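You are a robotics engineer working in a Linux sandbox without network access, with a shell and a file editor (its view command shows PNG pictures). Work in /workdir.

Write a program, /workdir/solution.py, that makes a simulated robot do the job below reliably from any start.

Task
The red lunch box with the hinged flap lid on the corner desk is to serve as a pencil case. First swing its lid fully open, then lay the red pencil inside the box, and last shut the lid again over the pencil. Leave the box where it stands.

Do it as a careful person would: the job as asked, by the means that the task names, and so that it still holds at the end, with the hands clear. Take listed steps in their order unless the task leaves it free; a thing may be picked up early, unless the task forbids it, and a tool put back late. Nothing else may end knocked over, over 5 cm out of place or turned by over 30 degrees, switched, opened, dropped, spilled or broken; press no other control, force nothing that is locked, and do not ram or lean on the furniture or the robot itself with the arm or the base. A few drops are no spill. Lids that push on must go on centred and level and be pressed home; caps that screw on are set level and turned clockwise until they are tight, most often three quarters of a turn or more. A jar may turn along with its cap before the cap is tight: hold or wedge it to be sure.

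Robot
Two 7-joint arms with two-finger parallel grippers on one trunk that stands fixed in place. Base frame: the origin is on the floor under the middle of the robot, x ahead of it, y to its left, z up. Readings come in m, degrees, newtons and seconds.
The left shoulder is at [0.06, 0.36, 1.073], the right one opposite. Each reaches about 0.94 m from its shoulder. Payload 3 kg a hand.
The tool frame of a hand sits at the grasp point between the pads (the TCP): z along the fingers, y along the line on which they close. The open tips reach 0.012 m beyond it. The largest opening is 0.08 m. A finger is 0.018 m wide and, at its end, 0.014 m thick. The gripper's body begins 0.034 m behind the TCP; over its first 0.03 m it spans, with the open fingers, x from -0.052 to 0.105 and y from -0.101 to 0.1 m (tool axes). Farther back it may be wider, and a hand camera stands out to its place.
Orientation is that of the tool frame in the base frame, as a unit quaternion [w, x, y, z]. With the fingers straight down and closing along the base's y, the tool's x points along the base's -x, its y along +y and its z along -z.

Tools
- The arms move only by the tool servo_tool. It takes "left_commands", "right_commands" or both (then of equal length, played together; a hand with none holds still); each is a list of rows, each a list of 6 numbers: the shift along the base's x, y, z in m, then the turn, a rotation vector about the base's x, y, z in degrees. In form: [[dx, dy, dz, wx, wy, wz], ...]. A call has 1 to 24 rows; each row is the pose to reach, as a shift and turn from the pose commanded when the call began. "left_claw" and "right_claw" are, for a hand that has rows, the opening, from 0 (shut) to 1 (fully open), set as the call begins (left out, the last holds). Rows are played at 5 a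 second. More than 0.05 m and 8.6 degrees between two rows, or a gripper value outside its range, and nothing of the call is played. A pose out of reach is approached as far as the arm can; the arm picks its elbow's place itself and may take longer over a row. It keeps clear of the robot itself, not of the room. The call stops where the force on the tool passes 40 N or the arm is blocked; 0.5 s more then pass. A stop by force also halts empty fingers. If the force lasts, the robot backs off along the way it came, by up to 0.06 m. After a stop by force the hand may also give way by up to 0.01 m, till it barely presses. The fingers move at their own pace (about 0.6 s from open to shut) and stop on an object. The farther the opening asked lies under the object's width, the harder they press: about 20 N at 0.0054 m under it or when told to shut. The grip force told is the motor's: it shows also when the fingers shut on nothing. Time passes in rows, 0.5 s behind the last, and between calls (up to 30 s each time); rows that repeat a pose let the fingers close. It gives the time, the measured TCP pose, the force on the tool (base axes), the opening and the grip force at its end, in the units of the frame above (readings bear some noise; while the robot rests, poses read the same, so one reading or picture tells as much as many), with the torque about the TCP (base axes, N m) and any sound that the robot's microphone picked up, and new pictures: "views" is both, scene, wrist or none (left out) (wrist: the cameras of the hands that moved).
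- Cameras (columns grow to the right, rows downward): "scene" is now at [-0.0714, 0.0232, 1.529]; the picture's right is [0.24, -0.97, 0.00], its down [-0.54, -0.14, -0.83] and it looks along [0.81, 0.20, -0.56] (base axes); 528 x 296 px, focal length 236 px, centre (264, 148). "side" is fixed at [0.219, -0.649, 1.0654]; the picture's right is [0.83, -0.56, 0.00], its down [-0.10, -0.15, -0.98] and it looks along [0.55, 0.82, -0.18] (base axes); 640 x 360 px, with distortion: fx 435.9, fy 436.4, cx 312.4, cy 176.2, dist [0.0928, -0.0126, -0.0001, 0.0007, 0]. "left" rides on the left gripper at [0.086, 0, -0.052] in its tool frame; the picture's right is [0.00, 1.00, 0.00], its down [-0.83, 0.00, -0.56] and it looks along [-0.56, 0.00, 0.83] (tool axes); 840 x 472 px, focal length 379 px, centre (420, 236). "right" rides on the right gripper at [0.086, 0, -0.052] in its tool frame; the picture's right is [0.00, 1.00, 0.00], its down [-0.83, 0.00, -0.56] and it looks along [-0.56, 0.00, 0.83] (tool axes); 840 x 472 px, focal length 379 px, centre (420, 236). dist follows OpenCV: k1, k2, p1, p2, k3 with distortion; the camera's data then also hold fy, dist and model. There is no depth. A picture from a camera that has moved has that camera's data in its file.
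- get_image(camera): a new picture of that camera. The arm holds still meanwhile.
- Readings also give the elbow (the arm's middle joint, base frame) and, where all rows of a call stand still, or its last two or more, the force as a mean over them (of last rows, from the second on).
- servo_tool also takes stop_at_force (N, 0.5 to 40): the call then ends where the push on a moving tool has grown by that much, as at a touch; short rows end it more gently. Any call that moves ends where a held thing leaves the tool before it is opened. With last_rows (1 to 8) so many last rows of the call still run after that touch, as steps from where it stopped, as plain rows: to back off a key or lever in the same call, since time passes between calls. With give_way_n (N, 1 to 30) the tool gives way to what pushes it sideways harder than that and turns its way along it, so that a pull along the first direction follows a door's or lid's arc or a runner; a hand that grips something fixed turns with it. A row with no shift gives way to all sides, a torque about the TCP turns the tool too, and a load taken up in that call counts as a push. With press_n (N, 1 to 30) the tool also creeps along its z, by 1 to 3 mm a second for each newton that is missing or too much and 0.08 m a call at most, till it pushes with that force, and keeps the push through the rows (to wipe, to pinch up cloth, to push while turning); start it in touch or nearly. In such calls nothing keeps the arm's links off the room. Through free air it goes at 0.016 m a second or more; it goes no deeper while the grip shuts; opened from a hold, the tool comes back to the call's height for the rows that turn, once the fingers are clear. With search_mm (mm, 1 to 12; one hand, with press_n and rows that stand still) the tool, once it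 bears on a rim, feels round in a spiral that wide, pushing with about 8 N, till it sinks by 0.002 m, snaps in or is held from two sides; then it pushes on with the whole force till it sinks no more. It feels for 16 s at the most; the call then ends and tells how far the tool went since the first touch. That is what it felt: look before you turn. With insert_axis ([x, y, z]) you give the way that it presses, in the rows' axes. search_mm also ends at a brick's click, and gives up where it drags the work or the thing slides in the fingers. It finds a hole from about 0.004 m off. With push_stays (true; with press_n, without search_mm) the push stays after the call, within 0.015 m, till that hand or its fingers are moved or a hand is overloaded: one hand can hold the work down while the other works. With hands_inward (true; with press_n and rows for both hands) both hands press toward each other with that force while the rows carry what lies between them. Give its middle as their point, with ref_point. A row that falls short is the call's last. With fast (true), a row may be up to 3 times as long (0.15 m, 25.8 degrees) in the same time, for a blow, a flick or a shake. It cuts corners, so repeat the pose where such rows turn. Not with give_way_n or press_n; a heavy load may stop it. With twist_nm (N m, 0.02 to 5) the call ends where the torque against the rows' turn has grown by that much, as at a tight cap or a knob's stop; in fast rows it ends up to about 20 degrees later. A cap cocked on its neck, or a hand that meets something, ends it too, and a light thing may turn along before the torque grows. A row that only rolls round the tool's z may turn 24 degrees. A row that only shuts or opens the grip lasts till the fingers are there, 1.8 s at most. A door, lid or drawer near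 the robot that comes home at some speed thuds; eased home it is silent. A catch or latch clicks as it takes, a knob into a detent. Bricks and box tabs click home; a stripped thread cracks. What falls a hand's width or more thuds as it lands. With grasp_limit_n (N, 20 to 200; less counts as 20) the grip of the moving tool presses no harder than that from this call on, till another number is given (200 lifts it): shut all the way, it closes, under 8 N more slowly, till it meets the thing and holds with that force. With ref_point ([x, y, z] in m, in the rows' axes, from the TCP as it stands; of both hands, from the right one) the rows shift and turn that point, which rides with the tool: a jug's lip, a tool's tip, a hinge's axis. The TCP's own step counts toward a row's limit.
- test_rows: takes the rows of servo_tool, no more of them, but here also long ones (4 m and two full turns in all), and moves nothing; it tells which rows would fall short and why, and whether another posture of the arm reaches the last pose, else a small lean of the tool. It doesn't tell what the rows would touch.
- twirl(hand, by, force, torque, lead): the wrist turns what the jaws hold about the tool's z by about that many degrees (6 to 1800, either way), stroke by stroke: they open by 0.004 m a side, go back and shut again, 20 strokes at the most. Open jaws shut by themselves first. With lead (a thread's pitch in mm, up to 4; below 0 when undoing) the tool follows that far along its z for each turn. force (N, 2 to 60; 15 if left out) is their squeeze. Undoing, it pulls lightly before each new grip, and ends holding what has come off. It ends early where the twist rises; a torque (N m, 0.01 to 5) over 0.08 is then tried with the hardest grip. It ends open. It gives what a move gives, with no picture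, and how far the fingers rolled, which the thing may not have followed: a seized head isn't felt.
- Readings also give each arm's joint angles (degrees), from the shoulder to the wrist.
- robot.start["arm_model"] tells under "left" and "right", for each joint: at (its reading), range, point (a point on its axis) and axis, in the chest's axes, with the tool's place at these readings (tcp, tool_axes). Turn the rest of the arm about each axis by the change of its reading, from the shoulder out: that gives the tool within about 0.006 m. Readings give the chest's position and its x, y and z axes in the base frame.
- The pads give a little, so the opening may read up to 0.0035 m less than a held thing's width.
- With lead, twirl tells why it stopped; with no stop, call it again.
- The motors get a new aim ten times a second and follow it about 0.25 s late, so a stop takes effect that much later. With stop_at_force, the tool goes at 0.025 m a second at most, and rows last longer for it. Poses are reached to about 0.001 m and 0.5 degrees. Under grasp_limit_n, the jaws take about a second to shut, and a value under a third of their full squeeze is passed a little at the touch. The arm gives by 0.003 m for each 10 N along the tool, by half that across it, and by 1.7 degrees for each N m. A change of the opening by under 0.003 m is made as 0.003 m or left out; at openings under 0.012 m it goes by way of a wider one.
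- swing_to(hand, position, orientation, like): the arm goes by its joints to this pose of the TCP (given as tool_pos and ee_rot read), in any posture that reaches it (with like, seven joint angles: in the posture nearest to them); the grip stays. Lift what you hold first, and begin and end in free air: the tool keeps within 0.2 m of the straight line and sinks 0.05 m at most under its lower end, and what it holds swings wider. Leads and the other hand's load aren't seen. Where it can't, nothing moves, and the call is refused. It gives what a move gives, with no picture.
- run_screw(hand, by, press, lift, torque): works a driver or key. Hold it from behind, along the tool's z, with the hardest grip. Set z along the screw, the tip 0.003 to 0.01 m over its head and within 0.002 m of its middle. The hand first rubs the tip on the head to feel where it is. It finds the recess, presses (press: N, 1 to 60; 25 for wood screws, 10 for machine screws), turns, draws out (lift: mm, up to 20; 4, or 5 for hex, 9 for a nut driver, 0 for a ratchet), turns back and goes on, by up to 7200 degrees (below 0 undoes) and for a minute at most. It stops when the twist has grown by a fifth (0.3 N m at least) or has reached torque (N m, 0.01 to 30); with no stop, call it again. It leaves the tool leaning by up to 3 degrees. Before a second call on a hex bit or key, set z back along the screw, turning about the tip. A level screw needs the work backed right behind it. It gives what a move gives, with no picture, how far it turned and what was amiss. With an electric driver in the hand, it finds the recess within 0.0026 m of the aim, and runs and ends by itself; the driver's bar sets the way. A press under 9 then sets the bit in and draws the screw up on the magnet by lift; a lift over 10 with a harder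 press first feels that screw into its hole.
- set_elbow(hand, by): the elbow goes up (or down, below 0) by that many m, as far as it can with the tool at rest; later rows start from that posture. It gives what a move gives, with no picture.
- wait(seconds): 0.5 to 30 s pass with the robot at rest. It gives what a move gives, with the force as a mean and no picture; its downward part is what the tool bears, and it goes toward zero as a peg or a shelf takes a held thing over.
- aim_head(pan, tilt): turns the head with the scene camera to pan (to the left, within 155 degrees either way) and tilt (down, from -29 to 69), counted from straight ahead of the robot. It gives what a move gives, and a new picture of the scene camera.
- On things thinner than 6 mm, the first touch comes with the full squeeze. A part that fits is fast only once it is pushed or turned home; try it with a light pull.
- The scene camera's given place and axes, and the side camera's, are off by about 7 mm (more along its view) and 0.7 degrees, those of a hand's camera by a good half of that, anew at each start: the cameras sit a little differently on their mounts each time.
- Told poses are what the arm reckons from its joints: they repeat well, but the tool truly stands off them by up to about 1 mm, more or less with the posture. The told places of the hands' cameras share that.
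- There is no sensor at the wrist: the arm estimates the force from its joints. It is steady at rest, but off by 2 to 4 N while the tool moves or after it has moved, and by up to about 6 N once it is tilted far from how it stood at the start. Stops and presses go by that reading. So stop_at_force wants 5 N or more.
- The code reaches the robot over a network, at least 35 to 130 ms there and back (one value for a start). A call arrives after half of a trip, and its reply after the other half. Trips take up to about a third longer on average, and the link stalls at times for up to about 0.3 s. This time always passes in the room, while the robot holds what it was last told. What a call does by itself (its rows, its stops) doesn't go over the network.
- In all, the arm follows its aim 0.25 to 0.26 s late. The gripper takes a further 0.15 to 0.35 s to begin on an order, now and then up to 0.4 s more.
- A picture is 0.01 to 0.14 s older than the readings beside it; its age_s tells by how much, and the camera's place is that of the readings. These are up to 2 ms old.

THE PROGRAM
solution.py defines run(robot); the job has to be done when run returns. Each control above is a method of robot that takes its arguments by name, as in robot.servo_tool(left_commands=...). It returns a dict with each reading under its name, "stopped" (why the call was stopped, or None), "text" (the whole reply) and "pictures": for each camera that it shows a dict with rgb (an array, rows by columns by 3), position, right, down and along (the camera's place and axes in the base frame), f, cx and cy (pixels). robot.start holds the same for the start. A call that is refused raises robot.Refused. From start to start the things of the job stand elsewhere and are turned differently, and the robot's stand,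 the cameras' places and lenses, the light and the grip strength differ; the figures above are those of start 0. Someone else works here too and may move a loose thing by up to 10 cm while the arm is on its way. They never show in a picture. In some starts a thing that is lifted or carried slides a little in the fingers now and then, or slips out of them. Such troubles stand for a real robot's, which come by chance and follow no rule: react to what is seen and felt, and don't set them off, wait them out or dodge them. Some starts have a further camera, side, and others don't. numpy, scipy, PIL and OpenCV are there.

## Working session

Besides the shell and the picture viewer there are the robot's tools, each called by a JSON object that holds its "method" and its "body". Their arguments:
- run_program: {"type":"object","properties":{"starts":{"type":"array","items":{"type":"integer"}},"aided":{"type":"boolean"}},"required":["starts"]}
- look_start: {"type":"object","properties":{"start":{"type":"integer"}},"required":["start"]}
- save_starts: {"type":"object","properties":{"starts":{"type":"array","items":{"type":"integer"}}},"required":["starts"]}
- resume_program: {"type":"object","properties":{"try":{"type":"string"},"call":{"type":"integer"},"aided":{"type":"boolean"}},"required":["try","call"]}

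Start 0 reads:
t: 0.0
left_tool_pos: [0.5616, 0.1545, 1.1078]
left_ee_rot: [0.0, 0.0, 1.0, 0.0]
left_contact_force: [0.0, 0.0, 0.0]
left_wrist_torque: [0.0, 0.0, 0.0]
left_gripper_width: 0.08
left_finger_force: 0.1
left_joint angles: [16.7, -2.5, 5.5, 116.0, 0.3, 66.4, 22.1]
left_elbow: [0.1229, 0.3329, 1.3918]
right_tool_pos: [0.4958, -0.2476, 1.124]
right_ee_rot: [0.0, 0.0, 1.0, 0.0]
right_contact_force: [0.0, 0.0, 0.0]
right_wrist_torque: [0.0, 0.0, 0.0]
right_gripper_width: 0.08
right_finger_force: 0.0
right_joint angles: [7.5, -19.1, 6.3, 131.0, 2.2, 68.0, 12.6]
right_elbow: [0.0329, -0.3538, 1.3981]
chest position: [0.0, 0.0002, 1.0731]
chest axes: [[1.0, 0.0, 0.0], [0.0, 1.0, 0.0], [0.0, 0.0, 1.0]]
head pan, tilt: [14.1, 33.9]
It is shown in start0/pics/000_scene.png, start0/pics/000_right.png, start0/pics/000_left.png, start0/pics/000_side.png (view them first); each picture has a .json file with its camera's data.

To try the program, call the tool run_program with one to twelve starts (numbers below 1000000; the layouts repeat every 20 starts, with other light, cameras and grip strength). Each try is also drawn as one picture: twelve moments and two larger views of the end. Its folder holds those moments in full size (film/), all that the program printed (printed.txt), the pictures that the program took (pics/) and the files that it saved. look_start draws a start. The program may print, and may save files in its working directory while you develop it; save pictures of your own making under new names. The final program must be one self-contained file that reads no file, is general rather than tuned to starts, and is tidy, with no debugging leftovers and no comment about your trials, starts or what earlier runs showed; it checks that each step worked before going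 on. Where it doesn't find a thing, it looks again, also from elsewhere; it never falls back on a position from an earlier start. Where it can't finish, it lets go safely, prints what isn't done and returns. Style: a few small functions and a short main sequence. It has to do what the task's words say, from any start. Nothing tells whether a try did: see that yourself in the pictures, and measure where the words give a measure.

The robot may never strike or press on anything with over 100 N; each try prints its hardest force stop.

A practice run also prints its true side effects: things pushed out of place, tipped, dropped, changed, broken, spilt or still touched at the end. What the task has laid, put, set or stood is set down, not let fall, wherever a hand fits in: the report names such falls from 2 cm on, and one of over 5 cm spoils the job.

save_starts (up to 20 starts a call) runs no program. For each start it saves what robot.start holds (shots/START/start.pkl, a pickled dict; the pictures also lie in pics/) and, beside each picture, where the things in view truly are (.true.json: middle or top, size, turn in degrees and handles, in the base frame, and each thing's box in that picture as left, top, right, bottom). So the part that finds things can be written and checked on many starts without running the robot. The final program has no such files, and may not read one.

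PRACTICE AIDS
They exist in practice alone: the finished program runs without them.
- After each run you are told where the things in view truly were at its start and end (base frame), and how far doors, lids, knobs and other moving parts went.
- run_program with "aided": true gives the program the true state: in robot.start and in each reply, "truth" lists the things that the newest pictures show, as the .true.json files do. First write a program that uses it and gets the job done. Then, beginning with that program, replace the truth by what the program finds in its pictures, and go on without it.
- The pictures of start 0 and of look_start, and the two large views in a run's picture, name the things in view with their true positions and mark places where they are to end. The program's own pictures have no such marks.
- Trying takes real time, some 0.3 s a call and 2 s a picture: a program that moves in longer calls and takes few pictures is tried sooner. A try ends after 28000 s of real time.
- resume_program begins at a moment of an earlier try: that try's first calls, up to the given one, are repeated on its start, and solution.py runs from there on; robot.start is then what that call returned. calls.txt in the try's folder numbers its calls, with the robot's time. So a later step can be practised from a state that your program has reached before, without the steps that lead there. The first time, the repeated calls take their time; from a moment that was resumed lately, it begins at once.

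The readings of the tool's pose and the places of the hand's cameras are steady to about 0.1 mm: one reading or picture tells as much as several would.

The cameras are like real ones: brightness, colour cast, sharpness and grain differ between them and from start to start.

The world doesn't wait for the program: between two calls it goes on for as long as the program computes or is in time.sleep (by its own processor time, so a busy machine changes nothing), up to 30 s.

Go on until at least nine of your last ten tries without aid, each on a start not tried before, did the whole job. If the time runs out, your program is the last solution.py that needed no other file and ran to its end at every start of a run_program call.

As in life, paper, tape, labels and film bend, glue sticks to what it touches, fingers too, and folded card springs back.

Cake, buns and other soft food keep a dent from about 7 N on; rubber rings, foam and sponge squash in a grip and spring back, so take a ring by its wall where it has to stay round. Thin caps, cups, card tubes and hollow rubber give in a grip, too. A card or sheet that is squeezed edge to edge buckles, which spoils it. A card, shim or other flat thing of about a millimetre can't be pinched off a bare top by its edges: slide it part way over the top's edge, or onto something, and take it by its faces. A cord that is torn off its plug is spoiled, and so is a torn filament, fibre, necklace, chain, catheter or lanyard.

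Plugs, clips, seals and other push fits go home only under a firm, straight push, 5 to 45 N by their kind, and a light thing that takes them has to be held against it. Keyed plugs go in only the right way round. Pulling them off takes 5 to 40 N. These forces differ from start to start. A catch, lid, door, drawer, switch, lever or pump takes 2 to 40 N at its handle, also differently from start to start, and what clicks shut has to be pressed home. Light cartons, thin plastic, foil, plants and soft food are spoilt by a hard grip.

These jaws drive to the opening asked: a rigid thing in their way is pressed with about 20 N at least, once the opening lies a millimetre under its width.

```bash
cd /workdir; ls -laR . | head -50; cat start0/pics/*.json; nproc; free -g; python3 -c "import cv2, scipy, numpy; print(cv2.__version__, scipy.__version__, numpy.__version__)"; pip list 2>/dev/null
```

```text
.:
total 16
drwxr-xr-x  4 agent agent 4096 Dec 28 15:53 .
drwxr-xr-x 22 root  root  4096 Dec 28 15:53 ..
drwxr-xr-x  2 agent agent 4096 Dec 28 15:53 pics
drwxr-xr-x  3 agent agent 4096 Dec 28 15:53 start0

./pics:
total 8
drwxr-xr-x 2 agent agent 4096 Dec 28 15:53 .
drwxr-xr-x 4 agent agent 4096 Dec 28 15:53 ..

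./start0:
total 12
drwxr-xr-x 3 agent agent 4096 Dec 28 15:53 .
drwxr-xr-x 4 agent agent 4096 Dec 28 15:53 ..
drwxr-xr-x 2 agent agent 4096 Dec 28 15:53 pics

./start0/pics:
total 1664
drwxr-xr-x 2 agent agent   4096 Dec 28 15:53 .
drwxr-xr-x 3 agent agent   4096 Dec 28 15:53 ..
-rw-r--r-- 1 agent agent    193 Jan  1  1970 000_left.json
-rw-r--r-- 1 agent agent 516017 Jan  1  1970 000_left.png
-rw-r--r-- 1 agent agent    195 Jan  1  1970 000_right.json
-rw-r--r-- 1 agent agent 543079 Jan  1  1970 000_right.png
-rw-r--r-- 1 agent agent    198 Jan  1  1970 000_scene.json
-rw-r--r-- 1 agent agent 268137 Jan  1  1970 000_scene.png
-rw-r--r-- 1 agent agent    275 Jan  1  1970 000_side.json
-rw-r--r-- 1 agent agent 347847 Jan  1  1970 000_side.png
{"position": [0.475, 0.1532, 1.1602], "right": [0.0001, 1.0, 0.001], "down": [0.8273, -0.0007, 0.5618], "along": [0.5618, 0.0008, -0.8273], "f": 379.3, "cx": 420.0, "cy": 236.0, "age_s": 0.023}{"position": [0.4091, -0.2478, 1.1759], "right": [0.0003, 1.0, 0.001], "down": [0.8273, -0.0008, 0.5618], "along": [0.5618, 0.0007, -0.8273], "f": 379.3, "cx": 420.0, "cy": 236.0, "age_s": 0.035}{"position": [-0.0714, 0.0232, 1.529], "right": [0.2434, -0.9699, 0.0], "down": [-0.5405, -0.1356, -0.8303], "along": [0.8054, 0.2021, -0.5573], "f": 235.6, "cx": 264.0, "cy": 148.0, "age_s": 0.052}{"position": [0.219, -0.649, 1.0654], "right": [0.8295, -0.5585, 0.0], "down": [-0.1017, -0.151, -0.9833], "along": [0.5492, 0.8156, -0.1821], "f": 435.9, "cx": 312.4, "cy": 176.2, "fy": 436.4, "dist": [0.0928, -0.0126, -0.0001, 0.0007, 0], "model": "radial", "age_s": 0.117}2
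               total        used        free      shared  buff/cache   available
Mem:               3           0           3           0           0           3
Swap:              0           0           0
4.12.0 1.16.1 2.3.5
```

View /workdir/start0/pics/000_scene.png

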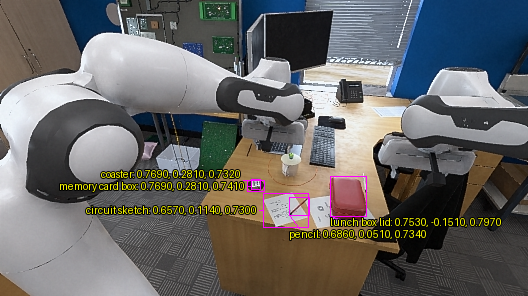

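View /workdir/start0/pics/000_right.png

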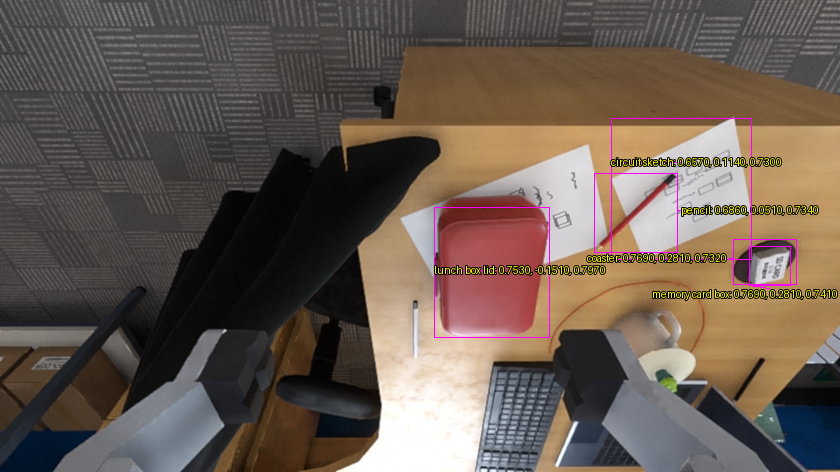

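View /workdir/start0/pics/000_left.png

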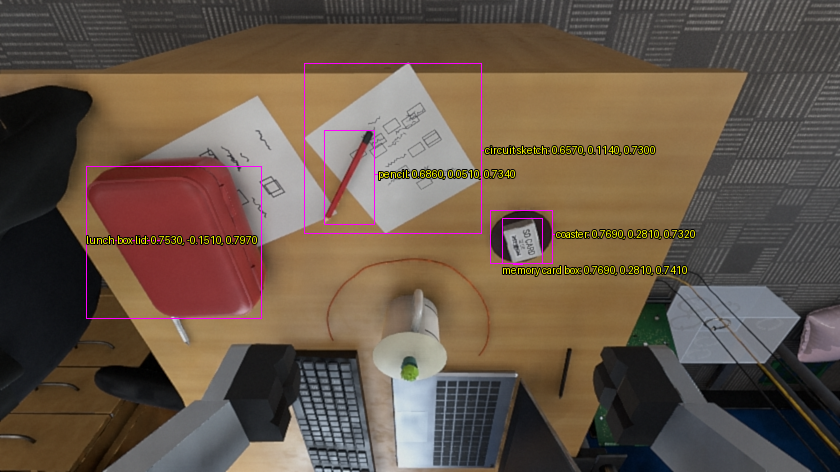

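View /workdir/start0/pics/000_side.png

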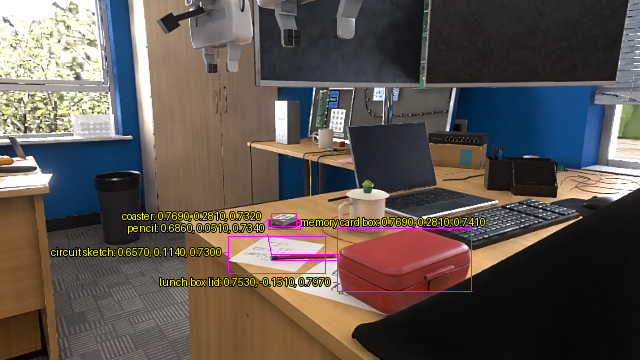

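{"method": "save_starts", "body": {"starts": [0,1,2,3,4,5,6,7,8,9,10,11,12,13,14,15,16,17,18,19]}}

```text
shots/0: start.pkl, pics/000_scene.true.json, pics/000_right.true.json, pics/000_left.true.json, pics/000_side.true.json
shots/1: start.pkl, pics/000_scene.true.json, pics/000_right.true.json, pics/000_left.true.json, pics/000_side.true.json
shots/2: start.pkl, pics/000_scene.true.json, pics/000_right.true.json, pics/000_left.true.json, pics/000_side.true.json
shots/3: start.pkl, pics/000_scene.true.json, pics/000_right.true.json, pics/000_left.true.json, pics/000_side.true.json
shots/4: start.pkl, pics/000_scene.true.json, pics/000_right.true.json, pics/000_left.true.json, pics/000_side.true.json
shots/5: start.pkl, pics/000_scene.true.json, pics/000_right.true.json, pics/000_left.true.json, pics/000_side.true.json
shots/6: start.pkl, pics/000_scene.true.json, pics/000_right.true.json, pics/000_left.true.json, pics/000_side.true.json
shots/7: start.pkl, pics/000_scene.true.json, pics/000_right.true.json, pics/000_left.true.json, pics/000_side.true.json
shots/8: start.pkl, pics/000_scene.true.json, pics/000_right.true.json, pics/000_left.true.json, pics/000_side.true.json
shots/9: start.pkl, pics/000_scene.true.json, pics/000_right.true.json, pics/000_left.true.json, pics/000_side.true.json
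shots/10: start.pkl, pics/000_scene.true.json, pics/000_right.true.json, pics/000_left.true.json, pics/000_side.true.json
shots/11: start.pkl, pics/000_scene.true.json, pics/000_right.true.json, pics/000_left.true.json, pics/000_side.true.json
shots/12: start.pkl, pics/000_scene.true.json, pics/000_right.true.json, pics/000_left.true.json, pics/000_side.true.json
shots/13: start.pkl, pics/000_scene.true.json, pics/000_right.true.json, pics/000_left.true.json, pics/000_side.true.json
shots/14: start.pkl, pics/000_scene.true.json, pics/000_right.true.json, pics/000_left.true.json, pics/000_side.true.json
shots/15: start.pkl, pics/000_scene.true.json, pics/000_right.true.json, pics/000_left.true.json, pics/000_side.true.json
shots/16: start.pkl, pics/000_scene.true.json, pics/000_right.true.json, pics/000_left.true.json, pics/000_side.true.json
shots/17: start.pkl, pics/000_scene.true.json, pics/000_right.true.json, pics/000_left.true.json, pics/000_side.true.json
shots/18: start.pkl, pics/000_scene.true.json, pics/000_right.true.json, pics/000_left.true.json, pics/000_side.true.json
shots/19: start.pkl, pics/000_scene.true.json, pics/000_right.true.json, pics/000_left.true.json, pics/000_side.true.json
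```

```bash
cd /workdir; ls shots/0 shots/0/pics; for f in shots/0/pics/*.true.json; do echo $f; cat $f; echo; done; python3 -c "
import pickle
s=pickle.load(open('shots/0/start.pkl','rb'))
for k,v in s.items():
    if k=='pictures':
        for c,p in v.items(): print(c,{a:(b.shape if a=='rgb' else b) for a,b in p.items()})
    else: print(k,v)
"
```

```text
shots/0:
pics
start.pkl

shots/0/pics:
000_left.json
000_left.png
000_left.true.json
000_right.json
000_right.png
000_right.true.json
000_scene.json
000_scene.png
000_scene.true.json
000_side.json
000_side.png
000_side.true.json
shots/0/pics/000_left.true.json
{"time_s": 0.0, "things": [{"name": "lunch box lid", "centre": [0.753, -0.151, 0.797], "handles": [[0.757, -0.22, 0.781]], "moves": "turns", "axis": [-1.0, -0.05, 0.0], "pivot": [0.749, -0.077, 0.775], "now": -0.0, "shut_open": [0.0, 105.0], "box": [86, 166, 261, 318]}, {"name": "pencil", "centre": [0.686, 0.051, 0.734], "size": [0.142, 0.008, 0.007], "yaw": -30.0, "tilt": 0, "foot_top_z": [0.73, 0.738], "box": [324, 130, 374, 224]}, {"name": "circuit sketch", "centre": [0.657, 0.114, 0.73], "corners": [[0.683, 0.22, 0.73], [0.549, 0.132, 0.73], [0.631, 0.008, 0.73], [0.764, 0.096, 0.73]], "top_z": 0.731, "own_corners": [[0.549, 0.132, 0.73], [0.631, 0.008, 0.73], [0.764, 0.096, 0.73], [0.683, 0.22, 0.73]], "lies_open": 1.0, "box": [304, 63, 481, 233]}, {"name": "memory card box", "centre": [0.769, 0.281, 0.741], "size": [0.055, 0.04, 0.014], "yaw": 20.0, "tilt": 0, "foot_top_z": [0.734, 0.748], "box": [502, 218, 542, 263]}, {"name": "coaster", "centre": [0.769, 0.281, 0.732], "size": [0.084, 0.084, 0.004], "yaw": 0.0, "tilt": 0, "foot_top_z": [0.73, 0.734], "box": [490, 210, 552, 263]}]}
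shots/0/pics/000_right.true.json
{"time_s": 0.0, "things": [{"name": "lunch box lid", "centre": [0.753, -0.151, 0.797], "handles": [[0.757, -0.22, 0.781]], "moves": "turns", "axis": [-1.0, -0.05, 0.0], "pivot": [0.749, -0.077, 0.775], "now": -0.0, "shut_open": [0.0, 105.0], "box": [434, 207, 549, 337]}, {"name": "pencil", "centre": [0.686, 0.051, 0.734], "size": [0.142, 0.008, 0.007], "yaw": -30.0, "tilt": 0, "foot_top_z": [0.73, 0.738], "box": [594, 173, 677, 252]}, {"name": "circuit sketch", "centre": [0.657, 0.114, 0.73], "corners": [[0.683, 0.22, 0.73], [0.549, 0.132, 0.73], [0.631, 0.008, 0.73], [0.764, 0.096, 0.73]], "top_z": 0.731, "own_corners": [[0.549, 0.132, 0.73], [0.631, 0.008, 0.73], [0.764, 0.096, 0.73], [0.683, 0.22, 0.73]], "lies_open": 1.0, "box": [611, 118, 751, 259]}, {"name": "memory card box", "centre": [0.769, 0.281, 0.741], "size": [0.055, 0.04, 0.014], "yaw": 20.0, "tilt": 0, "foot_top_z": [0.734, 0.748], "box": [749, 246, 790, 285]}, {"name": "coaster", "centre": [0.769, 0.281, 0.732], "size": [0.084, 0.084, 0.004], "yaw": 0.0, "tilt": 0, "foot_top_z": [0.73, 0.734], "box": [733, 239, 796, 284]}]}
shots/0/pics/000_scene.true.json
{"time_s": 0.0, "things": [{"name": "lunch box lid", "centre": [0.753, -0.151, 0.797], "handles": [[0.757, -0.22, 0.781]], "moves": "turns", "axis": [-1.0, -0.05, 0.0], "pivot": [0.749, -0.077, 0.775], "now": -0.0, "shut_open": [0.0, 105.0], "box": [330, 176, 366, 216]}, {"name": "pencil", "centre": [0.686, 0.051, 0.734], "size": [0.142, 0.008, 0.007], "yaw": -30.0, "tilt": 0, "foot_top_z": [0.73, 0.738], "box": [289, 197, 309, 215]}, {"name": "circuit sketch", "centre": [0.657, 0.114, 0.73], "corners": [[0.683, 0.22, 0.73], [0.549, 0.132, 0.73], [0.631, 0.008, 0.73], [0.764, 0.096, 0.73]], "top_z": 0.731, "own_corners":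 [[0.549, 0.132, 0.73], [0.631, 0.008, 0.73], [0.764, 0.096, 0.73], [0.683, 0.22, 0.73]], "lies_open": 1.0, "box": [263, 193, 308, 227]}, {"name": "memory card box", "centre": [0.769, 0.281, 0.741], "size": [0.055, 0.04, 0.014], "yaw": 20.0, "tilt": 0, "foot_top_z": [0.734, 0.748], "box": [251, 179, 260, 189]}, {"name": "coaster", "centre": [0.769, 0.281, 0.732], "size": [0.084, 0.084, 0.004], "yaw": 0.0, "tilt": 0, "foot_top_z": [0.73, 0.734], "box": [247, 180, 264, 191]}]}
shots/0/pics/000_side.true.json
{"time_s": 0.0, "things": [{"name": "lunch box lid", "centre": [0.753, -0.151, 0.797], "handles": [[0.757, -0.22, 0.781]], "moves": "turns", "axis": [-1.0, -0.05, 0.0], "pivot": [0.749, -0.077, 0.775], "now": -0.0, "shut_open": [0.0, 105.0], "box": [337, 228, 471, 291]}, {"name": "pencil", "centre": [0.686, 0.051, 0.734], "size": [0.142, 0.008, 0.007], "yaw": -30.0, "tilt": 0, "foot_top_z": [0.73, 0.738], "box": [271, 254, 338, 260]}, {"name": "circuit sketch", "centre": [0.657, 0.114, 0.73], "corners": [[0.683, 0.22, 0.73], [0.549, 0.132, 0.73], [0.631, 0.008, 0.73], [0.764, 0.096, 0.73]], "top_z": 0.731, "own_corners": [[0.549, 0.132, 0.73], [0.631, 0.008, 0.73], [0.764, 0.096, 0.73], [0.683, 0.22, 0.73]], "lies_open": 1.0, "box": [228, 236, 325, 273]}, {"name": "memory card box", "centre": [0.769, 0.281, 0.741], "size": [0.055, 0.04, 0.014], "yaw": 20.0, "tilt": 0, "foot_top_z": [0.734, 0.748], "box": [271, 213, 296, 226]}, {"name": "coaster", "centre": [0.769, 0.281, 0.732], "size": [0.084, 0.084, 0.004], "yaw": 0.0, "tilt": 0, "foot_top_z": [0.73, 0.734], "box": [268, 219, 300, 229]}]}
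stopped None
text t: 0.0
left_tool_pos: [0.5616, 0.1545, 1.1078]
left_ee_rot: [0.0, 0.0, 1.0, 0.0]
left_contact_force: [0.0, 0.0, 0.0]
left_wrist_torque: [0.0, 0.0, 0.0]
left_gripper_width: 0.08
left_finger_force: 0.1
left_joint angles: [16.7, -2.5, 5.5, 116.0, 0.3, 66.4, 22.1]
left_elbow: [0.1229, 0.3329, 1.3918]
right_tool_pos: [0.4958, -0.2476, 1.124]
right_ee_rot: [0.0, 0.0, 1.0, 0.0]
right_contact_force: [0.0, 0.0, 0.0]
right_wrist_torque: [0.0, 0.0, 0.0]
right_gripper_width: 0.08
right_finger_force: 0.0
right_joint angles: [7.5, -19.1, 6.3, 131.0, 2.2, 68.0, 12.6]
right_elbow: [0.0329, -0.3538, 1.3981]
chest position: [0.0, 0.0002, 1.0731]
chest axes: [[1.0, 0.0, 0.0], [0.0, 1.0, 0.0], [0.0, 0.0, 1.0]]
head pan, tilt: [14.1, 33.9]
t 0.0
left_tool_pos [0.5616, 0.1545, 1.1078]
left_ee_rot [0.0, 0.0, 1.0, 0.0]
left_contact_force [0.0, 0.0, 0.0]
left_wrist_torque [0.0, 0.0, 0.0]
left_gripper_width 0.08
left_finger_force 0.1
left_joint angles [16.7, -2.5, 5.5, 116.0, 0.3, 66.4, 22.1]
left_elbow [0.1229, 0.3329, 1.3918]
right_tool_pos [0.4958, -0.2476, 1.124]
right_ee_rot [0.0, 0.0, 1.0, 0.0]
right_contact_force [0.0, 0.0, 0.0]
right_wrist_torque [0.0, 0.0, 0.0]
right_gripper_width 0.08
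right_finger_force 0.0
right_joint angles [7.5, -19.1, 6.3, 131.0, 2.2, 68.0, 12.6]
right_elbow [0.0329, -0.3538, 1.3981]
chest position [0.0, 0.0002, 1.0731]
chest axes [[1.0, 0.0, 0.0], [0.0, 1.0, 0.0], [0.0, 0.0, 1.0]]
head pan, tilt [14.1, 33.9]
scene {'position': array([-0.0714,  0.0232,  1.529 ]), 'right': array([ 0.2434, -0.9699,  0.    ]), 'down': array([-0.5405, -0.1356, -0.8303]), 'along': array([ 0.8054,  0.2021, -0.5573]), 'f': 235.6, 'cx': 264.0, 'cy': 148.0, 'age_s': 0.052, 'rgb': (296, 528, 3)}
right {'position': array([ 0.4091, -0.2478,  1.1759]), 'right': array([3.e-04, 1.e+00, 1.e-03]), 'down': array([ 8.273e-01, -8.000e-04,  5.618e-01]), 'along': array([ 5.618e-01,  7.000e-04, -8.273e-01]), 'f': 379.3, 'cx': 420.0, 'cy': 236.0, 'age_s': 0.035, 'rgb': (472, 840, 3)}
left {'position': array([0.475 , 0.1532, 1.1602]), 'right': array([1.e-04, 1.e+00, 1.e-03]), 'down': array([ 8.273e-01, -7.000e-04,  5.618e-01]), 'along': array([ 5.618e-01,  8.000e-04, -8.273e-01]), 'f': 379.3, 'cx': 420.0, 'cy': 236.0, 'age_s': 0.023, 'rgb': (472, 840, 3)}
side {'position': array([ 0.219 , -0.649 ,  1.0654]), 'right': array([ 0.8295, -0.5585,  0.    ]), 'down': array([-0.1017, -0.151 , -0.9833]), 'along': array([ 0.5492,  0.8156, -0.1821]), 'f': 435.9, 'cx': 312.4, 'cy': 176.2, 'fy': 436.4, 'dist': array([ 0.0928, -0.0126, -0.0001,  0.0007,  0.    ]), 'model': 'radial', 'age_s': 0.117, 'rgb': (360, 640, 3)}
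arm_model {'left': {'at': [16.73, -2.46, 5.45, 115.98, 0.27, 66.44, 22.11], 'range': [[-164.0, 164.0], [-99.0, 99.0], [-164.0, 164.0], [6.0, 174.0], [-164.0, 164.0], [-33.0, 179.0], [-209.0, 119.0]], 'point': [[0.06, 0.36, 0.0], [0.06, 0.36, 0.0], [0.047, 0.3639, 0.3157], [0.1233, 0.3328, 0.3192], [0.48, 0.1877, 0.2415], [0.48, 0.1877, 0.2415], [0.5616, 0.1546, 0.1346]], 'axis': [[0.0, 0.0, -1.0], [0.2879, 0.9577, 0.0], [0.0411, -0.0123, -0.9991], [0.3775, 0.926, 0.0041], [-0.8496, 0.3446, 0.3993], [0.3757, 0.9267, -0.0002], [-0.0002, 0.0004, 1.0]], 'slides': [False, False, False, False, False, False, False], 'tcp': [0.5616, 0.1546, 0.0346], 'tool_axes': [[-1.0, -0.0006, -0.0002], [-0.0006, 1.0, -0.0004], [0.0002, -0.0004, -1.0]]}, 'right': {'at': [7.54, -19.11, 6.25, 130.99, 2.19, 68.03, 12.61], 'range': [[-164.0, 164.0], [-99.0, 99.0], [-164.0, 164.0], [6.0, 174.0], [-164.0, 164.0], [-33.0, 179.0], [-209.0, 119.0]], 'point': [[0.06, -0.36, 0.0], [0.06, -0.36, 0.0], [-0.0425, -0.3736, 0.2986], [0.0331, -0.3545, 0.3254], [0.41, -0.2668, 0.2582], [0.41, -0.2668, 0.2582], [0.4959, -0.2476, 0.1512]], 'axis': [[0.0, 0.0, 1.0], [-0.1313, 0.9913, 0.0], [-0.3245, -0.043, 0.9449], [-0.2325, 0.9719, -0.0357], [0.905, 0.2028, -0.3741], [-0.2187, 0.9758, -0.0002], [0.0001, -0.0002, -1.0]], 'slides': [False, False, False, False, False, False, False], 'tcp': [0.4959, -0.2476, 0.0512], 'tool_axes': [[-1.0, -0.0004, -0.0001], [-0.0004, 1.0, -0.0002], [0.0001, -0.0002, -1.0]]}}
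```

```bash
cd /workdir; mkdir -p dev; cat > dev/summ.py <<'E'
import json,glob,sys,numpy as np,pickle
def truth(s):
    T={}
    for f in sorted(glob.glob(f'/workdir/shots/{s}/pics/*.true.json')):
        for t in json.load(open(f))['things']:
            T.setdefault(t['name'],t).setdefault('cams',[]).append(f.split('000_')[1][:2])
    return T
if __name__=='__main__':
  for s in range(int(sys.argv[1]),int(sys.argv[2])):
    T=truth(s)
    l=T['lunch box lid'];p=T['pencil']
    st=pickle.load(open(f'shots/{s}/start.pkl','rb'))
    h=np.array(l['handles'][0])-l['pivot']
    print(s,'lid',l['centre'],'h',l['handles'][0],'piv',l['pivot'],'dir %.0f len %.3f'%(np.degrees(np.arctan2(h[1],h[0])),np.hypot(*h[:2])),l['shut_open'],l['cams'])
    print('    pen',p['centre'],p['size'],p['yaw'],p['foot_top_z'],p['cams'],'L',st['left_tool_pos'],'R',st['right_tool_pos'],st['chest position'])
    print('    ',[(k,v['centre'][:2]) for k,v in T.items() if k not in('lunch box lid','pencil')])
E
python3 dev/summ.py 0 20
python3 -c "
from PIL import Image
W=Image.new('RGB',(528*4,296*5))
for s in range(20):
    W.paste(Image.open(f'shots/{s}/pics/000_scene.png').resize((528,296)),(528*(s%4),296*(s//4)))
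W.save('dev/scenes.png')
"
```

```text
0 lid [0.753, -0.151, 0.797] h [0.757, -0.22, 0.781] piv [0.749, -0.077, 0.775] dir -87 len 0.143 [0.0, 105.0] ['le', 'ri', 'sc', 'si']
    pen [0.686, 0.051, 0.734] [0.142, 0.008, 0.007] -30.0 [0.73, 0.738] ['le', 'ri', 'sc', 'si'] L [0.5616, 0.1545, 1.1078] R [0.4958, -0.2476, 1.124] [0.0, 0.0002, 1.0731]
     [('circuit sketch', [0.657, 0.114]), ('memory card box', [0.769, 0.281]), ('coaster', [0.769, 0.281])]
1 lid [0.865, -0.106, 0.797] h [0.858, -0.175, 0.781] piv [0.872, -0.032, 0.775] dir -96 len 0.144 [0.0, 105.0] ['le', 'ri', 'sc', 'si']
    pen [0.752, 0.128, 0.734] [0.142, 0.008, 0.007] -142.0 [0.73, 0.738] ['le', 'ri', 'sc', 'si'] L [0.6343, 0.2397, 1.078] R [0.4802, -0.2025, 1.0566] [0.0001, -0.0002, 1.0731]
     [('circuit sketch', [0.757, 0.114]), ('memory card box', [0.869, 0.281]), ('coaster', [0.869, 0.281])]
2 lid [0.753, -0.111, 0.797] h [0.735, -0.177, 0.781] piv [0.773, -0.04, 0.775] dir -106 len 0.142 [0.0, 105.0] ['le', 'ri', 'sc', 'si']
    pen [0.744, 0.097, 0.734] [0.142, 0.008, 0.007] 57.0 [0.73, 0.738] ['le', 'ri', 'sc', 'si'] L [0.6269, 0.189, 1.1021] R [0.6313, -0.2981, 1.1424] [0.0001, 0.0, 1.0729]
     [('circuit sketch', [0.707, 0.114]), ('memory card box', [0.819, 0.281]), ('coaster', [0.819, 0.281]), ('mug cover', [0.965, 0.129])]
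3 lid [0.768, -0.049, 0.797] h [0.828, -0.013, 0.781] piv [0.705, -0.086, 0.775] dir 31 len 0.143 [0.0, 105.0] ['le', 'ri', 'sc', 'si']
    pen [0.788, 0.255, 0.734] [0.142, 0.008, 0.007] -168.0 [0.73, 0.738] ['le', 'ri', 'sc', 'si'] L [0.4885, 0.2582, 1.1251] R [0.4678, -0.243, 1.1401] [-0.0001, -0.0001, 1.0729]
     []
4 lid [0.786, -0.193, 0.797] h [0.719, -0.209, 0.781] piv [0.858, -0.176, 0.775] dir -167 len 0.143 [0.0, 105.0] ['le', 'ri', 'sc', 'si']
    pen [0.761, 0.075, 0.734] [0.142, 0.008, 0.007] 92.0 [0.73, 0.738] ['le', 'ri', 'sc', 'si'] L [0.6406, 0.1426, 1.1404] R [0.5291, -0.3323, 1.1044] [0.0001, 0.0, 1.0731]
     [('circuit sketch', [0.707, 0.064]), ('memory card box', [0.819, 0.231])]
5 lid [0.658, 0.058, 0.797] h [0.658, 0.127, 0.781] piv [0.658, -0.016, 0.775] dir 90 len 0.143 [0.0, 105.0] ['le', 'ri', 'sc', 'si']
    pen [0.6, 0.327, 0.734] [0.142, 0.008, 0.007] 132.0 [0.73, 0.738] ['le', 'ri', 'sc', 'si'] L [0.4918, 0.2635, 1.0678] R [0.4919, -0.1481, 1.0751] [-0.0001, 0.0, 1.0731]
     [('circuit sketch', [0.657, 0.264]), ('lunch box', [0.658, 0.055]), ('timing sketch', [0.712, 0.032])]
6 lid [0.635, -0.111, 0.797] h [0.568, -0.094, 0.781] piv [0.707, -0.13, 0.775] dir 165 len 0.144 [0.0, 105.0] ['le', 'ri', 'sc', 'si']
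    pen [0.602, 0.185, 0.734] [0.142, 0.008, 0.007] 76.0 [0.73, 0.738] ['le', 'ri', 'sc', 'si'] L [0.5921, 0.1457, 1.0829] R [0.4767, -0.2507, 1.1249] [0.0002, 0.0, 1.0727]
     [('circuit sketch', [0.607, 0.114]), ('mug cover', [0.865, 0.129]), ('memory card box', [0.719, 0.281]), ('coaster', [0.719, 0.281]), ('mug', [0.847, 0.132]), ('test wire', [0.834, 0.134]), ('lunch box', [0.638, -0.112]), ('timing sketch', [0.662, -0.118])]
7 lid [0.715, -0.085, 0.797] h [0.723, -0.017, 0.781] piv [0.707, -0.159, 0.775] dir 84 len 0.143 [0.0, 105.0] ['le', 'ri', 'sc', 'si']
    pen [0.77, 0.171, 0.734] [0.142, 0.008, 0.007] 103.0 [0.73, 0.738] ['le', 'ri', 'sc', 'si'] L [0.5858, 0.2503, 1.1143] R [0.5801, -0.2944, 1.1141] [-0.0, 0.0, 1.0729]
     [('circuit sketch', [0.707, 0.164]), ('lunch box', [0.715, -0.088]), ('memory card box', [0.819, 0.331])]
8 lid [0.804, -0.136, 0.797] h [0.746, -0.098, 0.781] piv [0.866, -0.176, 0.775] dir 147 len 0.143 [0.0, 105.0] ['le', 'ri', 'sc', 'si']
    pen [0.783, 0.069, 0.734] [0.142, 0.008, 0.007] 47.0 [0.73, 0.738] ['le', 'ri', 'sc', 'si'] L [0.6264, 0.2361, 1.1389] R [0.5698, -0.4007, 1.1083] [-0.0001, -0.0001, 1.0729]
     [('circuit sketch', [0.757, 0.114])]
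9 lid [0.697, -0.043, 0.797] h [0.647, 0.005, 0.781] piv [0.75, -0.094, 0.775] dir 136 len 0.143 [0.0, 105.0] ['le', 'ri', 'sc', 'si']
    pen [0.679, 0.222, 0.734] [0.142, 0.008, 0.007] 59.0 [0.73, 0.738] ['le', 'ri', 'sc', 'si'] L [0.4997, 0.2769, 1.0634] R [0.5178, -0.2316, 1.1327] [0.0001, 0.0, 1.073]
     [('circuit sketch', [0.657, 0.214]), ('memory card box', [0.769, 0.381]), ('coaster', [0.769, 0.381])]
10 lid [0.765, -0.197, 0.797] h [0.814, -0.148, 0.781] piv [0.713, -0.249, 0.775] dir 45 len 0.143 [0.0, 105.0] ['le', 'ri', 'sc', 'si']
    pen [0.764, 0.098, 0.734] [0.142, 0.008, 0.007] -139.0 [0.73, 0.738] ['le', 'ri', 'sc', 'si'] L [0.6697, 0.1898, 1.0514] R [0.5372, -0.332, 1.0927] [0.0, -0.0, 1.0729]
     [('circuit sketch', [0.707, 0.114]), ('memory card box', [0.819, 0.281]), ('coaster', [0.819, 0.281]), ('mug cover', [0.965, 0.129]), ('mug', [0.947, 0.132]), ('test wire', [0.934, 0.134]), ('lunch box', [0.763, -0.199])]
11 lid [0.677, -0.123, 0.797] h [0.685, -0.192, 0.781] piv [0.669, -0.049, 0.775] dir -84 len 0.144 [0.0, 105.0] ['le', 'ri', 'sc', 'si']
    pen [0.76, 0.134, 0.734] [0.142, 0.008, 0.007] 123.0 [0.73, 0.737] ['le', 'ri', 'sc', 'si'] L [0.5104, 0.2128, 1.0804] R [0.5592, -0.3827, 1.0675] [-0.0, 0.0001, 1.0731]
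     [('circuit sketch', [0.657, 0.114]), ('fleece wrap', [0.82, -0.511]), ('memory card box', [0.769, 0.281]), ('lunch box', [0.677, -0.12]), ('coaster', [0.769, 0.281])]
12 lid [0.553, -0.216, 0.797] h [0.524, -0.279, 0.781] piv [0.584, -0.15, 0.775] dir -115 len 0.142 [0.0, 105.0] ['le', 'ri', 'sc', 'si']
    pen [0.619, 0.006, 0.734] [0.142, 0.008, 0.007] 111.0 [0.73, 0.738] ['le', 'ri', 'sc', 'si'] L [0.579, 0.0237, 1.1209] R [0.5581, -0.4004, 1.1475] [0.0001, -0.0, 1.073]
     [('mug cover', [0.815, 0.079]), ('circuit sketch', [0.557, 0.064]), ('fleece wrap', [0.72, -0.561]), ('mug', [0.797, 0.082]), ('timing sketch', [0.612, -0.168]), ('memory card box', [0.669, 0.231]), ('test wire', [0.784, 0.084]), ('lunch box', [0.554, -0.214]), ('coaster', [0.669, 0.231])]
13 lid [0.771, -0.162, 0.797] h [0.758, -0.23, 0.781] piv [0.784, -0.089, 0.775] dir -100 len 0.143 [0.0, 105.0] ['le', 'ri', 'sc', 'si']
    pen [0.767, 0.085, 0.734] [0.142, 0.008, 0.007] -50.0 [0.73, 0.738] ['le', 'ri', 'sc', 'si'] L [0.5608, 0.1951, 1.1059] R [0.4507, -0.2698, 1.0772] [0.0, 0.0001, 1.073]
     [('circuit sketch', [0.707, 0.064]), ('memory card box', [0.819, 0.231])]
14 lid [0.716, -0.044, 0.797] h [0.751, 0.017, 0.781] piv [0.68, -0.108, 0.775] dir 60 len 0.144 [0.0, 105.0] ['le', 'ri', 'sc', 'si']
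    pen [0.709, 0.283, 0.734] [0.142, 0.008, 0.007] -49.0 [0.73, 0.738] ['le', 'ri', 'sc', 'si'] L [0.57, 0.2612, 1.1398] R [0.4832, -0.2019, 1.0975] [0.0, -0.0, 1.0731]
     [('circuit sketch', [0.707, 0.214])]
15 lid [0.709, -0.141, 0.797] h [0.774, -0.118, 0.781] piv [0.639, -0.165, 0.775] dir 19 len 0.143 [0.0, 105.0] ['le', 'ri', 'sc', 'si']
    pen [0.654, 0.193, 0.734] [0.142, 0.008, 0.007] -94.0 [0.73, 0.738] ['le', 'ri', 'sc', 'si'] L [0.4656, 0.1367, 1.0726] R [0.5919, -0.3641, 1.1515] [-0.0, 0.0002, 1.073]
     [('circuit sketch', [0.657, 0.114])]
16 lid [0.716, 0.039, 0.797] h [0.686, 0.102, 0.781] piv [0.747, -0.027, 0.775] dir 115 len 0.143 [0.0, 105.0] ['le', 'ri', 'sc', 'si']
    pen [0.71, 0.287, 0.734] [0.142, 0.008, 0.007] 149.0 [0.73, 0.738] ['le', 'ri', 'sc', 'si'] L [0.4807, 0.2368, 1.1066] R [0.5391, -0.1168, 1.149] [-0.0001, -0.0001, 1.0732]
     [('circuit sketch', [0.707, 0.264])]
17 lid [0.837, -0.017, 0.797] h [0.836, 0.052, 0.781] piv [0.839, -0.091, 0.775] dir 91 len 0.143 [0.0, 105.0] ['le', 'ri', 'sc', 'si']
    pen [0.678, 0.291, 0.734] [0.142, 0.008, 0.007] 18.0 [0.73, 0.738] ['le', 'ri', 'sc', 'si'] L [0.5652, 0.2559, 1.1067] R [0.4649, -0.2202, 1.1365] [-0.0001, 0.0, 1.073]
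     [('circuit sketch', [0.707, 0.214])]
18 lid [0.754, -0.211, 0.797] h [0.786, -0.149, 0.781] piv [0.721, -0.276, 0.775] dir 63 len 0.143 [0.0, 105.0] ['le', 'ri', 'sc', 'si']
    pen [0.746, 0.133, 0.734] [0.142, 0.008, 0.007] -172.0 [0.73, 0.738] ['le', 'ri', 'sc', 'si'] L [0.5688, 0.1552, 1.0731] R [0.5529, -0.2976, 1.0485] [0.0002, 0.0001, 1.0729]
     [('lunch box', [0.753, -0.213]), ('circuit sketch', [0.707, 0.064]), ('timing sketch', [0.762, -0.168]), ('memory card box', [0.819, 0.231]), ('coaster', [0.819, 0.231])]
19 lid [0.695, -0.105, 0.797] h [0.626, -0.103, 0.781] piv [0.769, -0.107, 0.775] dir 178 len 0.143 [0.0, 105.0] ['le', 'ri', 'sc', 'si']
    pen [0.551, 0.116, 0.734] [0.142, 0.008, 0.007] -130.0 [0.73, 0.738] ['le', 'ri', 'sc', 'si'] L [0.6471, 0.1553, 1.1164] R [0.5855, -0.2958, 1.0577] [-0.0001, 0.0002, 1.0731]
     [('fleece wrap', [0.77, -0.461]), ('mug cover', [0.865, 0.179]), ('lunch box', [0.698, -0.105]), ('circuit sketch', [0.607, 0.164]), ('timing sketch', [0.662, -0.068]), ('mug', [0.847, 0.182]), ('memory card box', [0.719, 0.331]), ('silver first monitor', [0.975, 0.389]), ('test wire', [0.834, 0.184]), ('coaster', [0.719, 0.331]), ('pen', [0.871, -0.2])]
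```

View /workdir/dev/scenes.png

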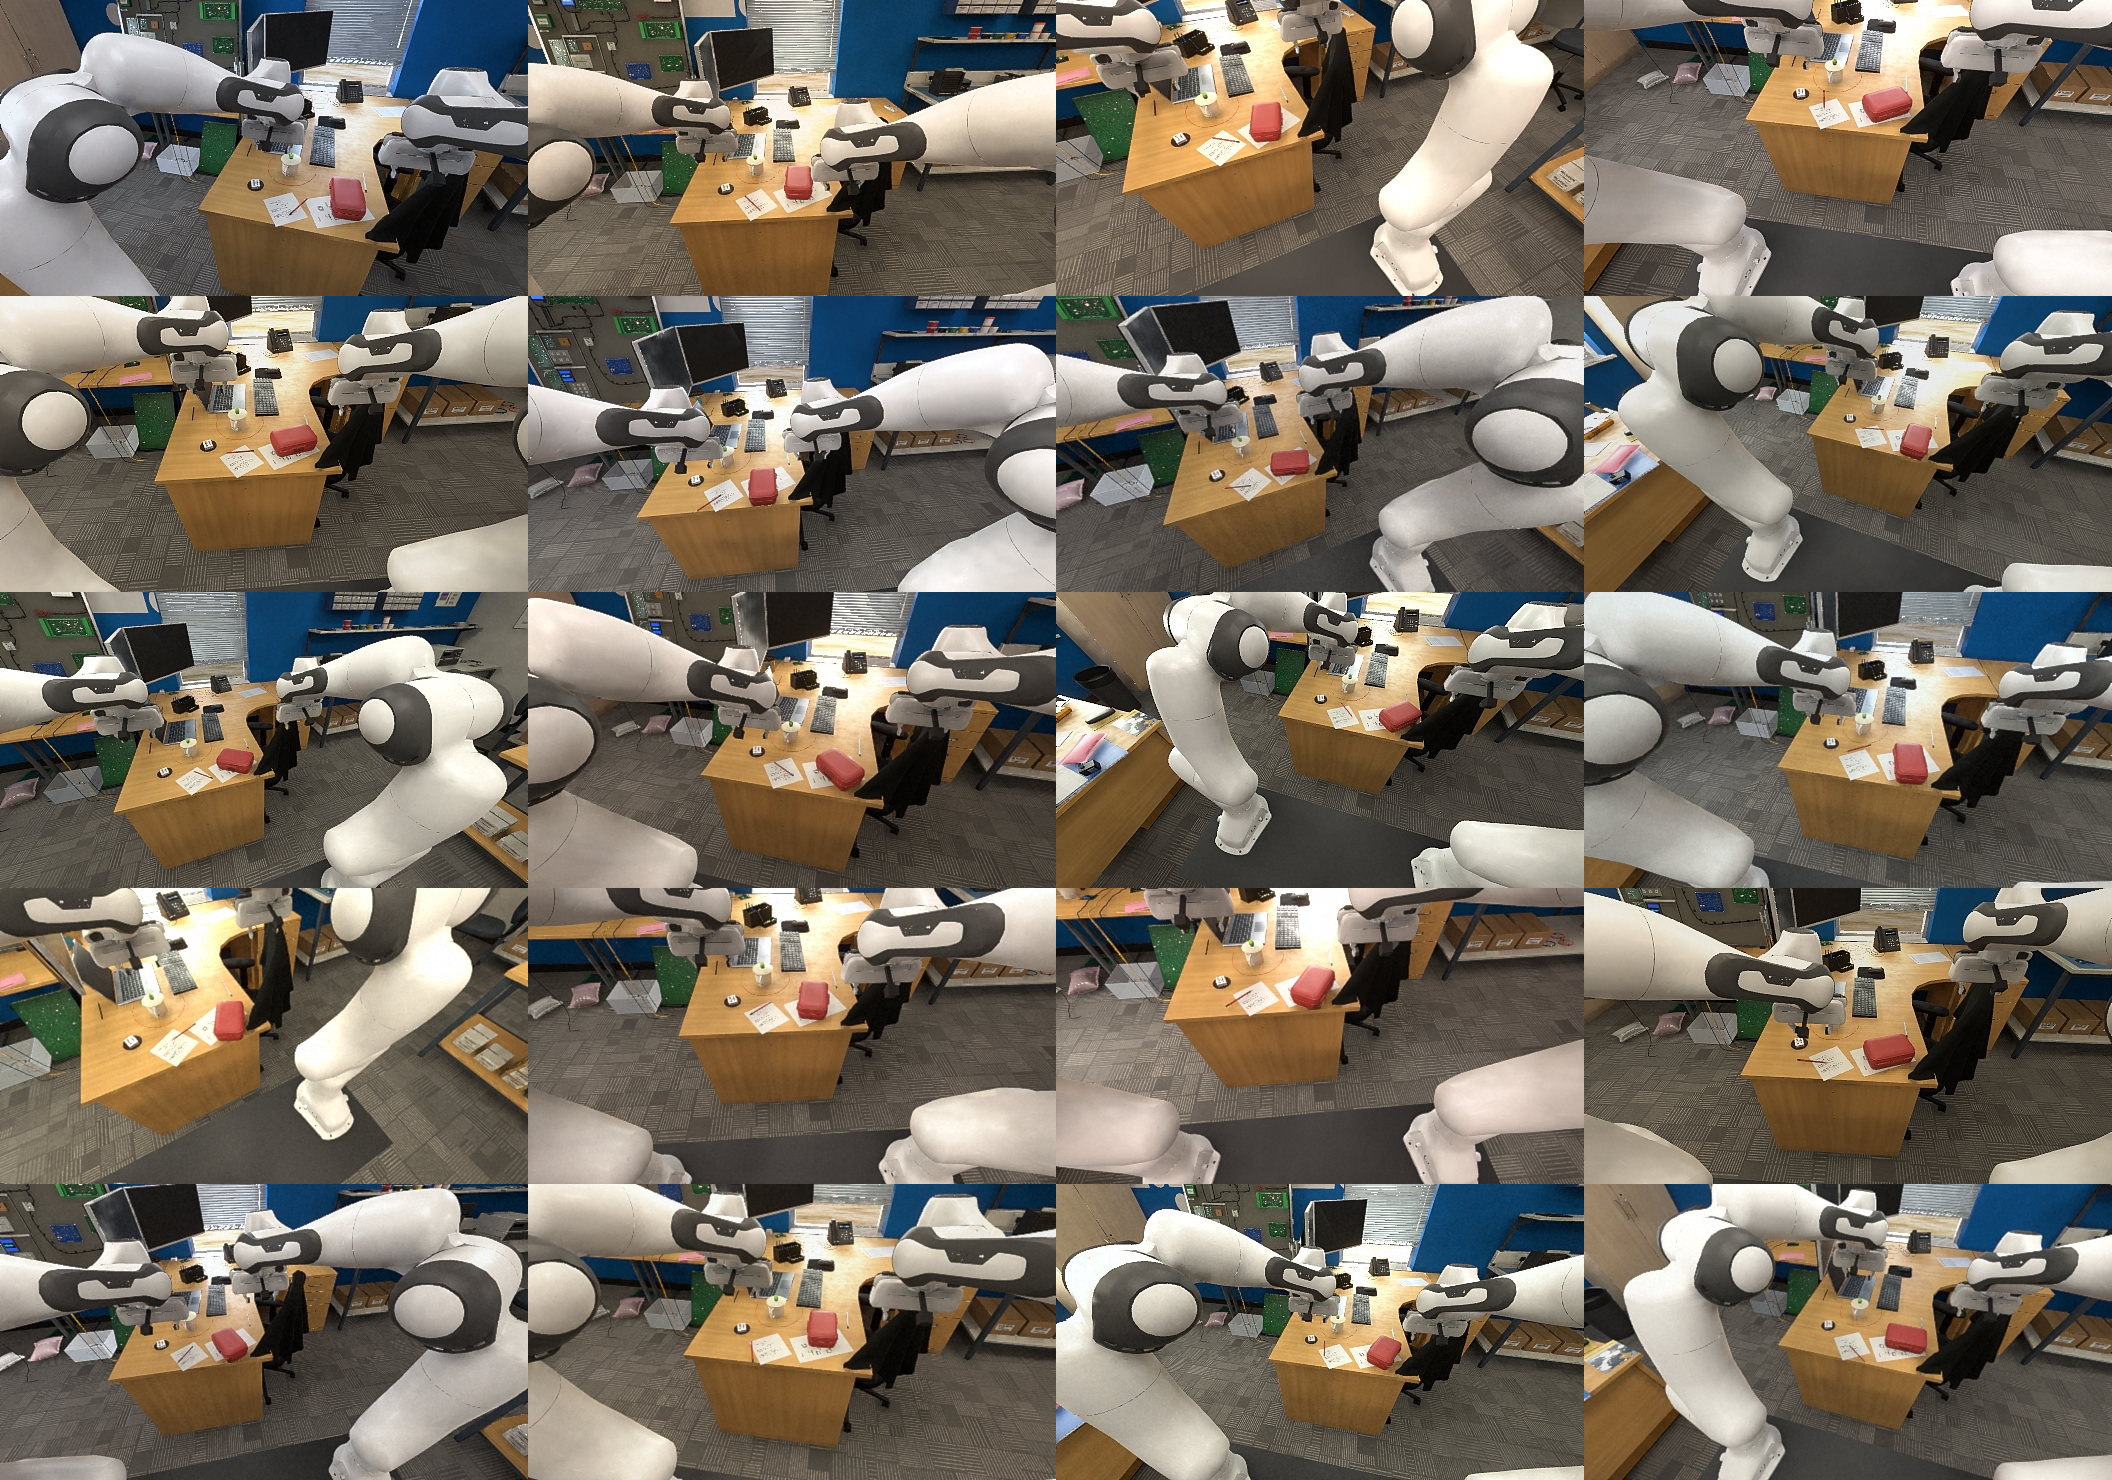

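```bash
cd /workdir; python3 -c "
import sys; sys.path.insert(0,'dev')
from summ import truth
for s in (19,12,5):
  for k,v in truth(s).items():
    v.pop('cams');v.pop('box',None);v.pop('own_corners',None)
    if s==19 or k=='lunch box': print(s,v)
"
python3 -c "
from PIL import Image
import json
W=Image.new('RGB',(400*4,300*4))
for i,s in enumerate([0,1,2,3,4,5,6,7,8,9,10,11,12,13,15,19]):
    t=[t for t in json.load(open(f'shots/{s}/pics/000_side.true.json'))['things'] if t['name']=='lunch box lid'][0]['box']
    cx,cy=(t[0]+t[2])/2,(t[1]+t[3])/2+8; w=(t[2]-t[0])*.6
    W.paste(Image.open(f'shots/{s}/pics/000_side.png').crop((cx-w,cy-w*.75,cx+w,cy+w*.75)).resize((400,300),Image.BICUBIC),(400*(i%4),300*(i//4)))
W.save('dev/sides.jpg',quality=90)
"
```

```text
19 {'name': 'lunch box lid', 'centre': [0.695, -0.105, 0.797], 'handles': [[0.626, -0.103, 0.781]], 'moves': 'turns', 'axis': [0.02, 1.0, 0.0], 'pivot': [0.769, -0.107, 0.775], 'now': -0.0, 'shut_open': [0.0, 105.0]}
19 {'name': 'pencil', 'centre': [0.551, 0.116, 0.734], 'size': [0.142, 0.008, 0.007], 'yaw': -130.0, 'tilt': 0, 'foot_top_z': [0.73, 0.738]}
19 {'name': 'fleece wrap', 'centre': [0.77, -0.461, 0.79], 'corners': [[0.554, -0.162, 0.704], [0.521, -0.209, 0.736], [0.999, -0.623, 0.945], [1.067, -0.541, 0.765]], 'top_z': 1.022, 'lies_open': 0.17}
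19 {'name': 'mug cover', 'centre': [0.865, 0.179, 0.834], 'size': [0.104, 0.104, 0.038], 'yaw': 0.0, 'tilt': 0, 'foot_top_z': [0.815, 0.853]}
19 {'name': 'lunch box', 'centre': [0.698, -0.105, 0.752], 'size': [0.21, 0.138, 0.043], 'yaw': -91.0, 'tilt': 0, 'foot_top_z': [0.73, 0.773]}
19 {'name': 'circuit sketch', 'centre': [0.607, 0.164, 0.73], 'corners': [[0.633, 0.27, 0.73], [0.499, 0.182, 0.73], [0.581, 0.058, 0.73], [0.714, 0.146, 0.73]], 'top_z': 0.731, 'lies_open': 1.0}
19 {'name': 'timing sketch', 'centre': [0.662, -0.068, 0.73], 'corners': [[0.682, 0.084, 0.73], [0.532, 0.015, 0.731], [0.641, -0.221, 0.73], [0.791, -0.152, 0.73]], 'top_z': 0.731, 'lies_open': 1.0}
19 {'name': 'mug', 'centre': [0.847, 0.182, 0.773], 'size': [0.123, 0.084, 0.085], 'yaw': 170.0, 'tilt': 0, 'foot_top_z': [0.73, 0.815], 'handles': [[0.793, 0.192, 0.778]]}
19 {'name': 'memory card box', 'centre': [0.719, 0.331, 0.741], 'size': [0.055, 0.04, 0.014], 'yaw': 20.0, 'tilt': 0, 'foot_top_z': [0.734, 0.748]}
19 {'name': 'silver first monitor', 'centre': [0.975, 0.389, 1.245], 'handles': [[0.644, 0.316, 1.254]], 'moves': 'turns', 'axis': [0.0, 0.0, 1.0], 'pivot': [0.963, 0.453, 1.254], 'now': 0.0, 'shut_open': [0.0, 25.0]}
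19 {'name': 'test wire', 'centre': [0.834, 0.184, 0.731], 'corners': [[0.802, 0.268, 0.731], [0.776, 0.111, 0.731], [0.931, 0.046, 0.731], [0.967, 0.295, 0.731]], 'top_z': 0.731}
19 {'name': 'coaster', 'centre': [0.719, 0.331, 0.732], 'size': [0.084, 0.084, 0.004], 'yaw': 0.0, 'tilt': 0, 'foot_top_z': [0.73, 0.734]}
19 {'name': 'pen', 'centre': [0.871, -0.2, 0.734], 'size': [0.142, 0.008, 0.007], 'yaw': 0.0, 'tilt': 0, 'foot_top_z': [0.73, 0.737]}
12 {'name': 'lunch box', 'centre': [0.554, -0.214, 0.752], 'size': [0.21, 0.138, 0.043], 'yaw': -25.0, 'tilt': 0, 'foot_top_z': [0.73, 0.774]}
5 {'name': 'lunch box', 'centre': [0.658, 0.055, 0.752], 'size': [0.21, 0.138, 0.043], 'yaw': -180.0, 'tilt': 0, 'foot_top_z': [0.73, 0.773]}
```

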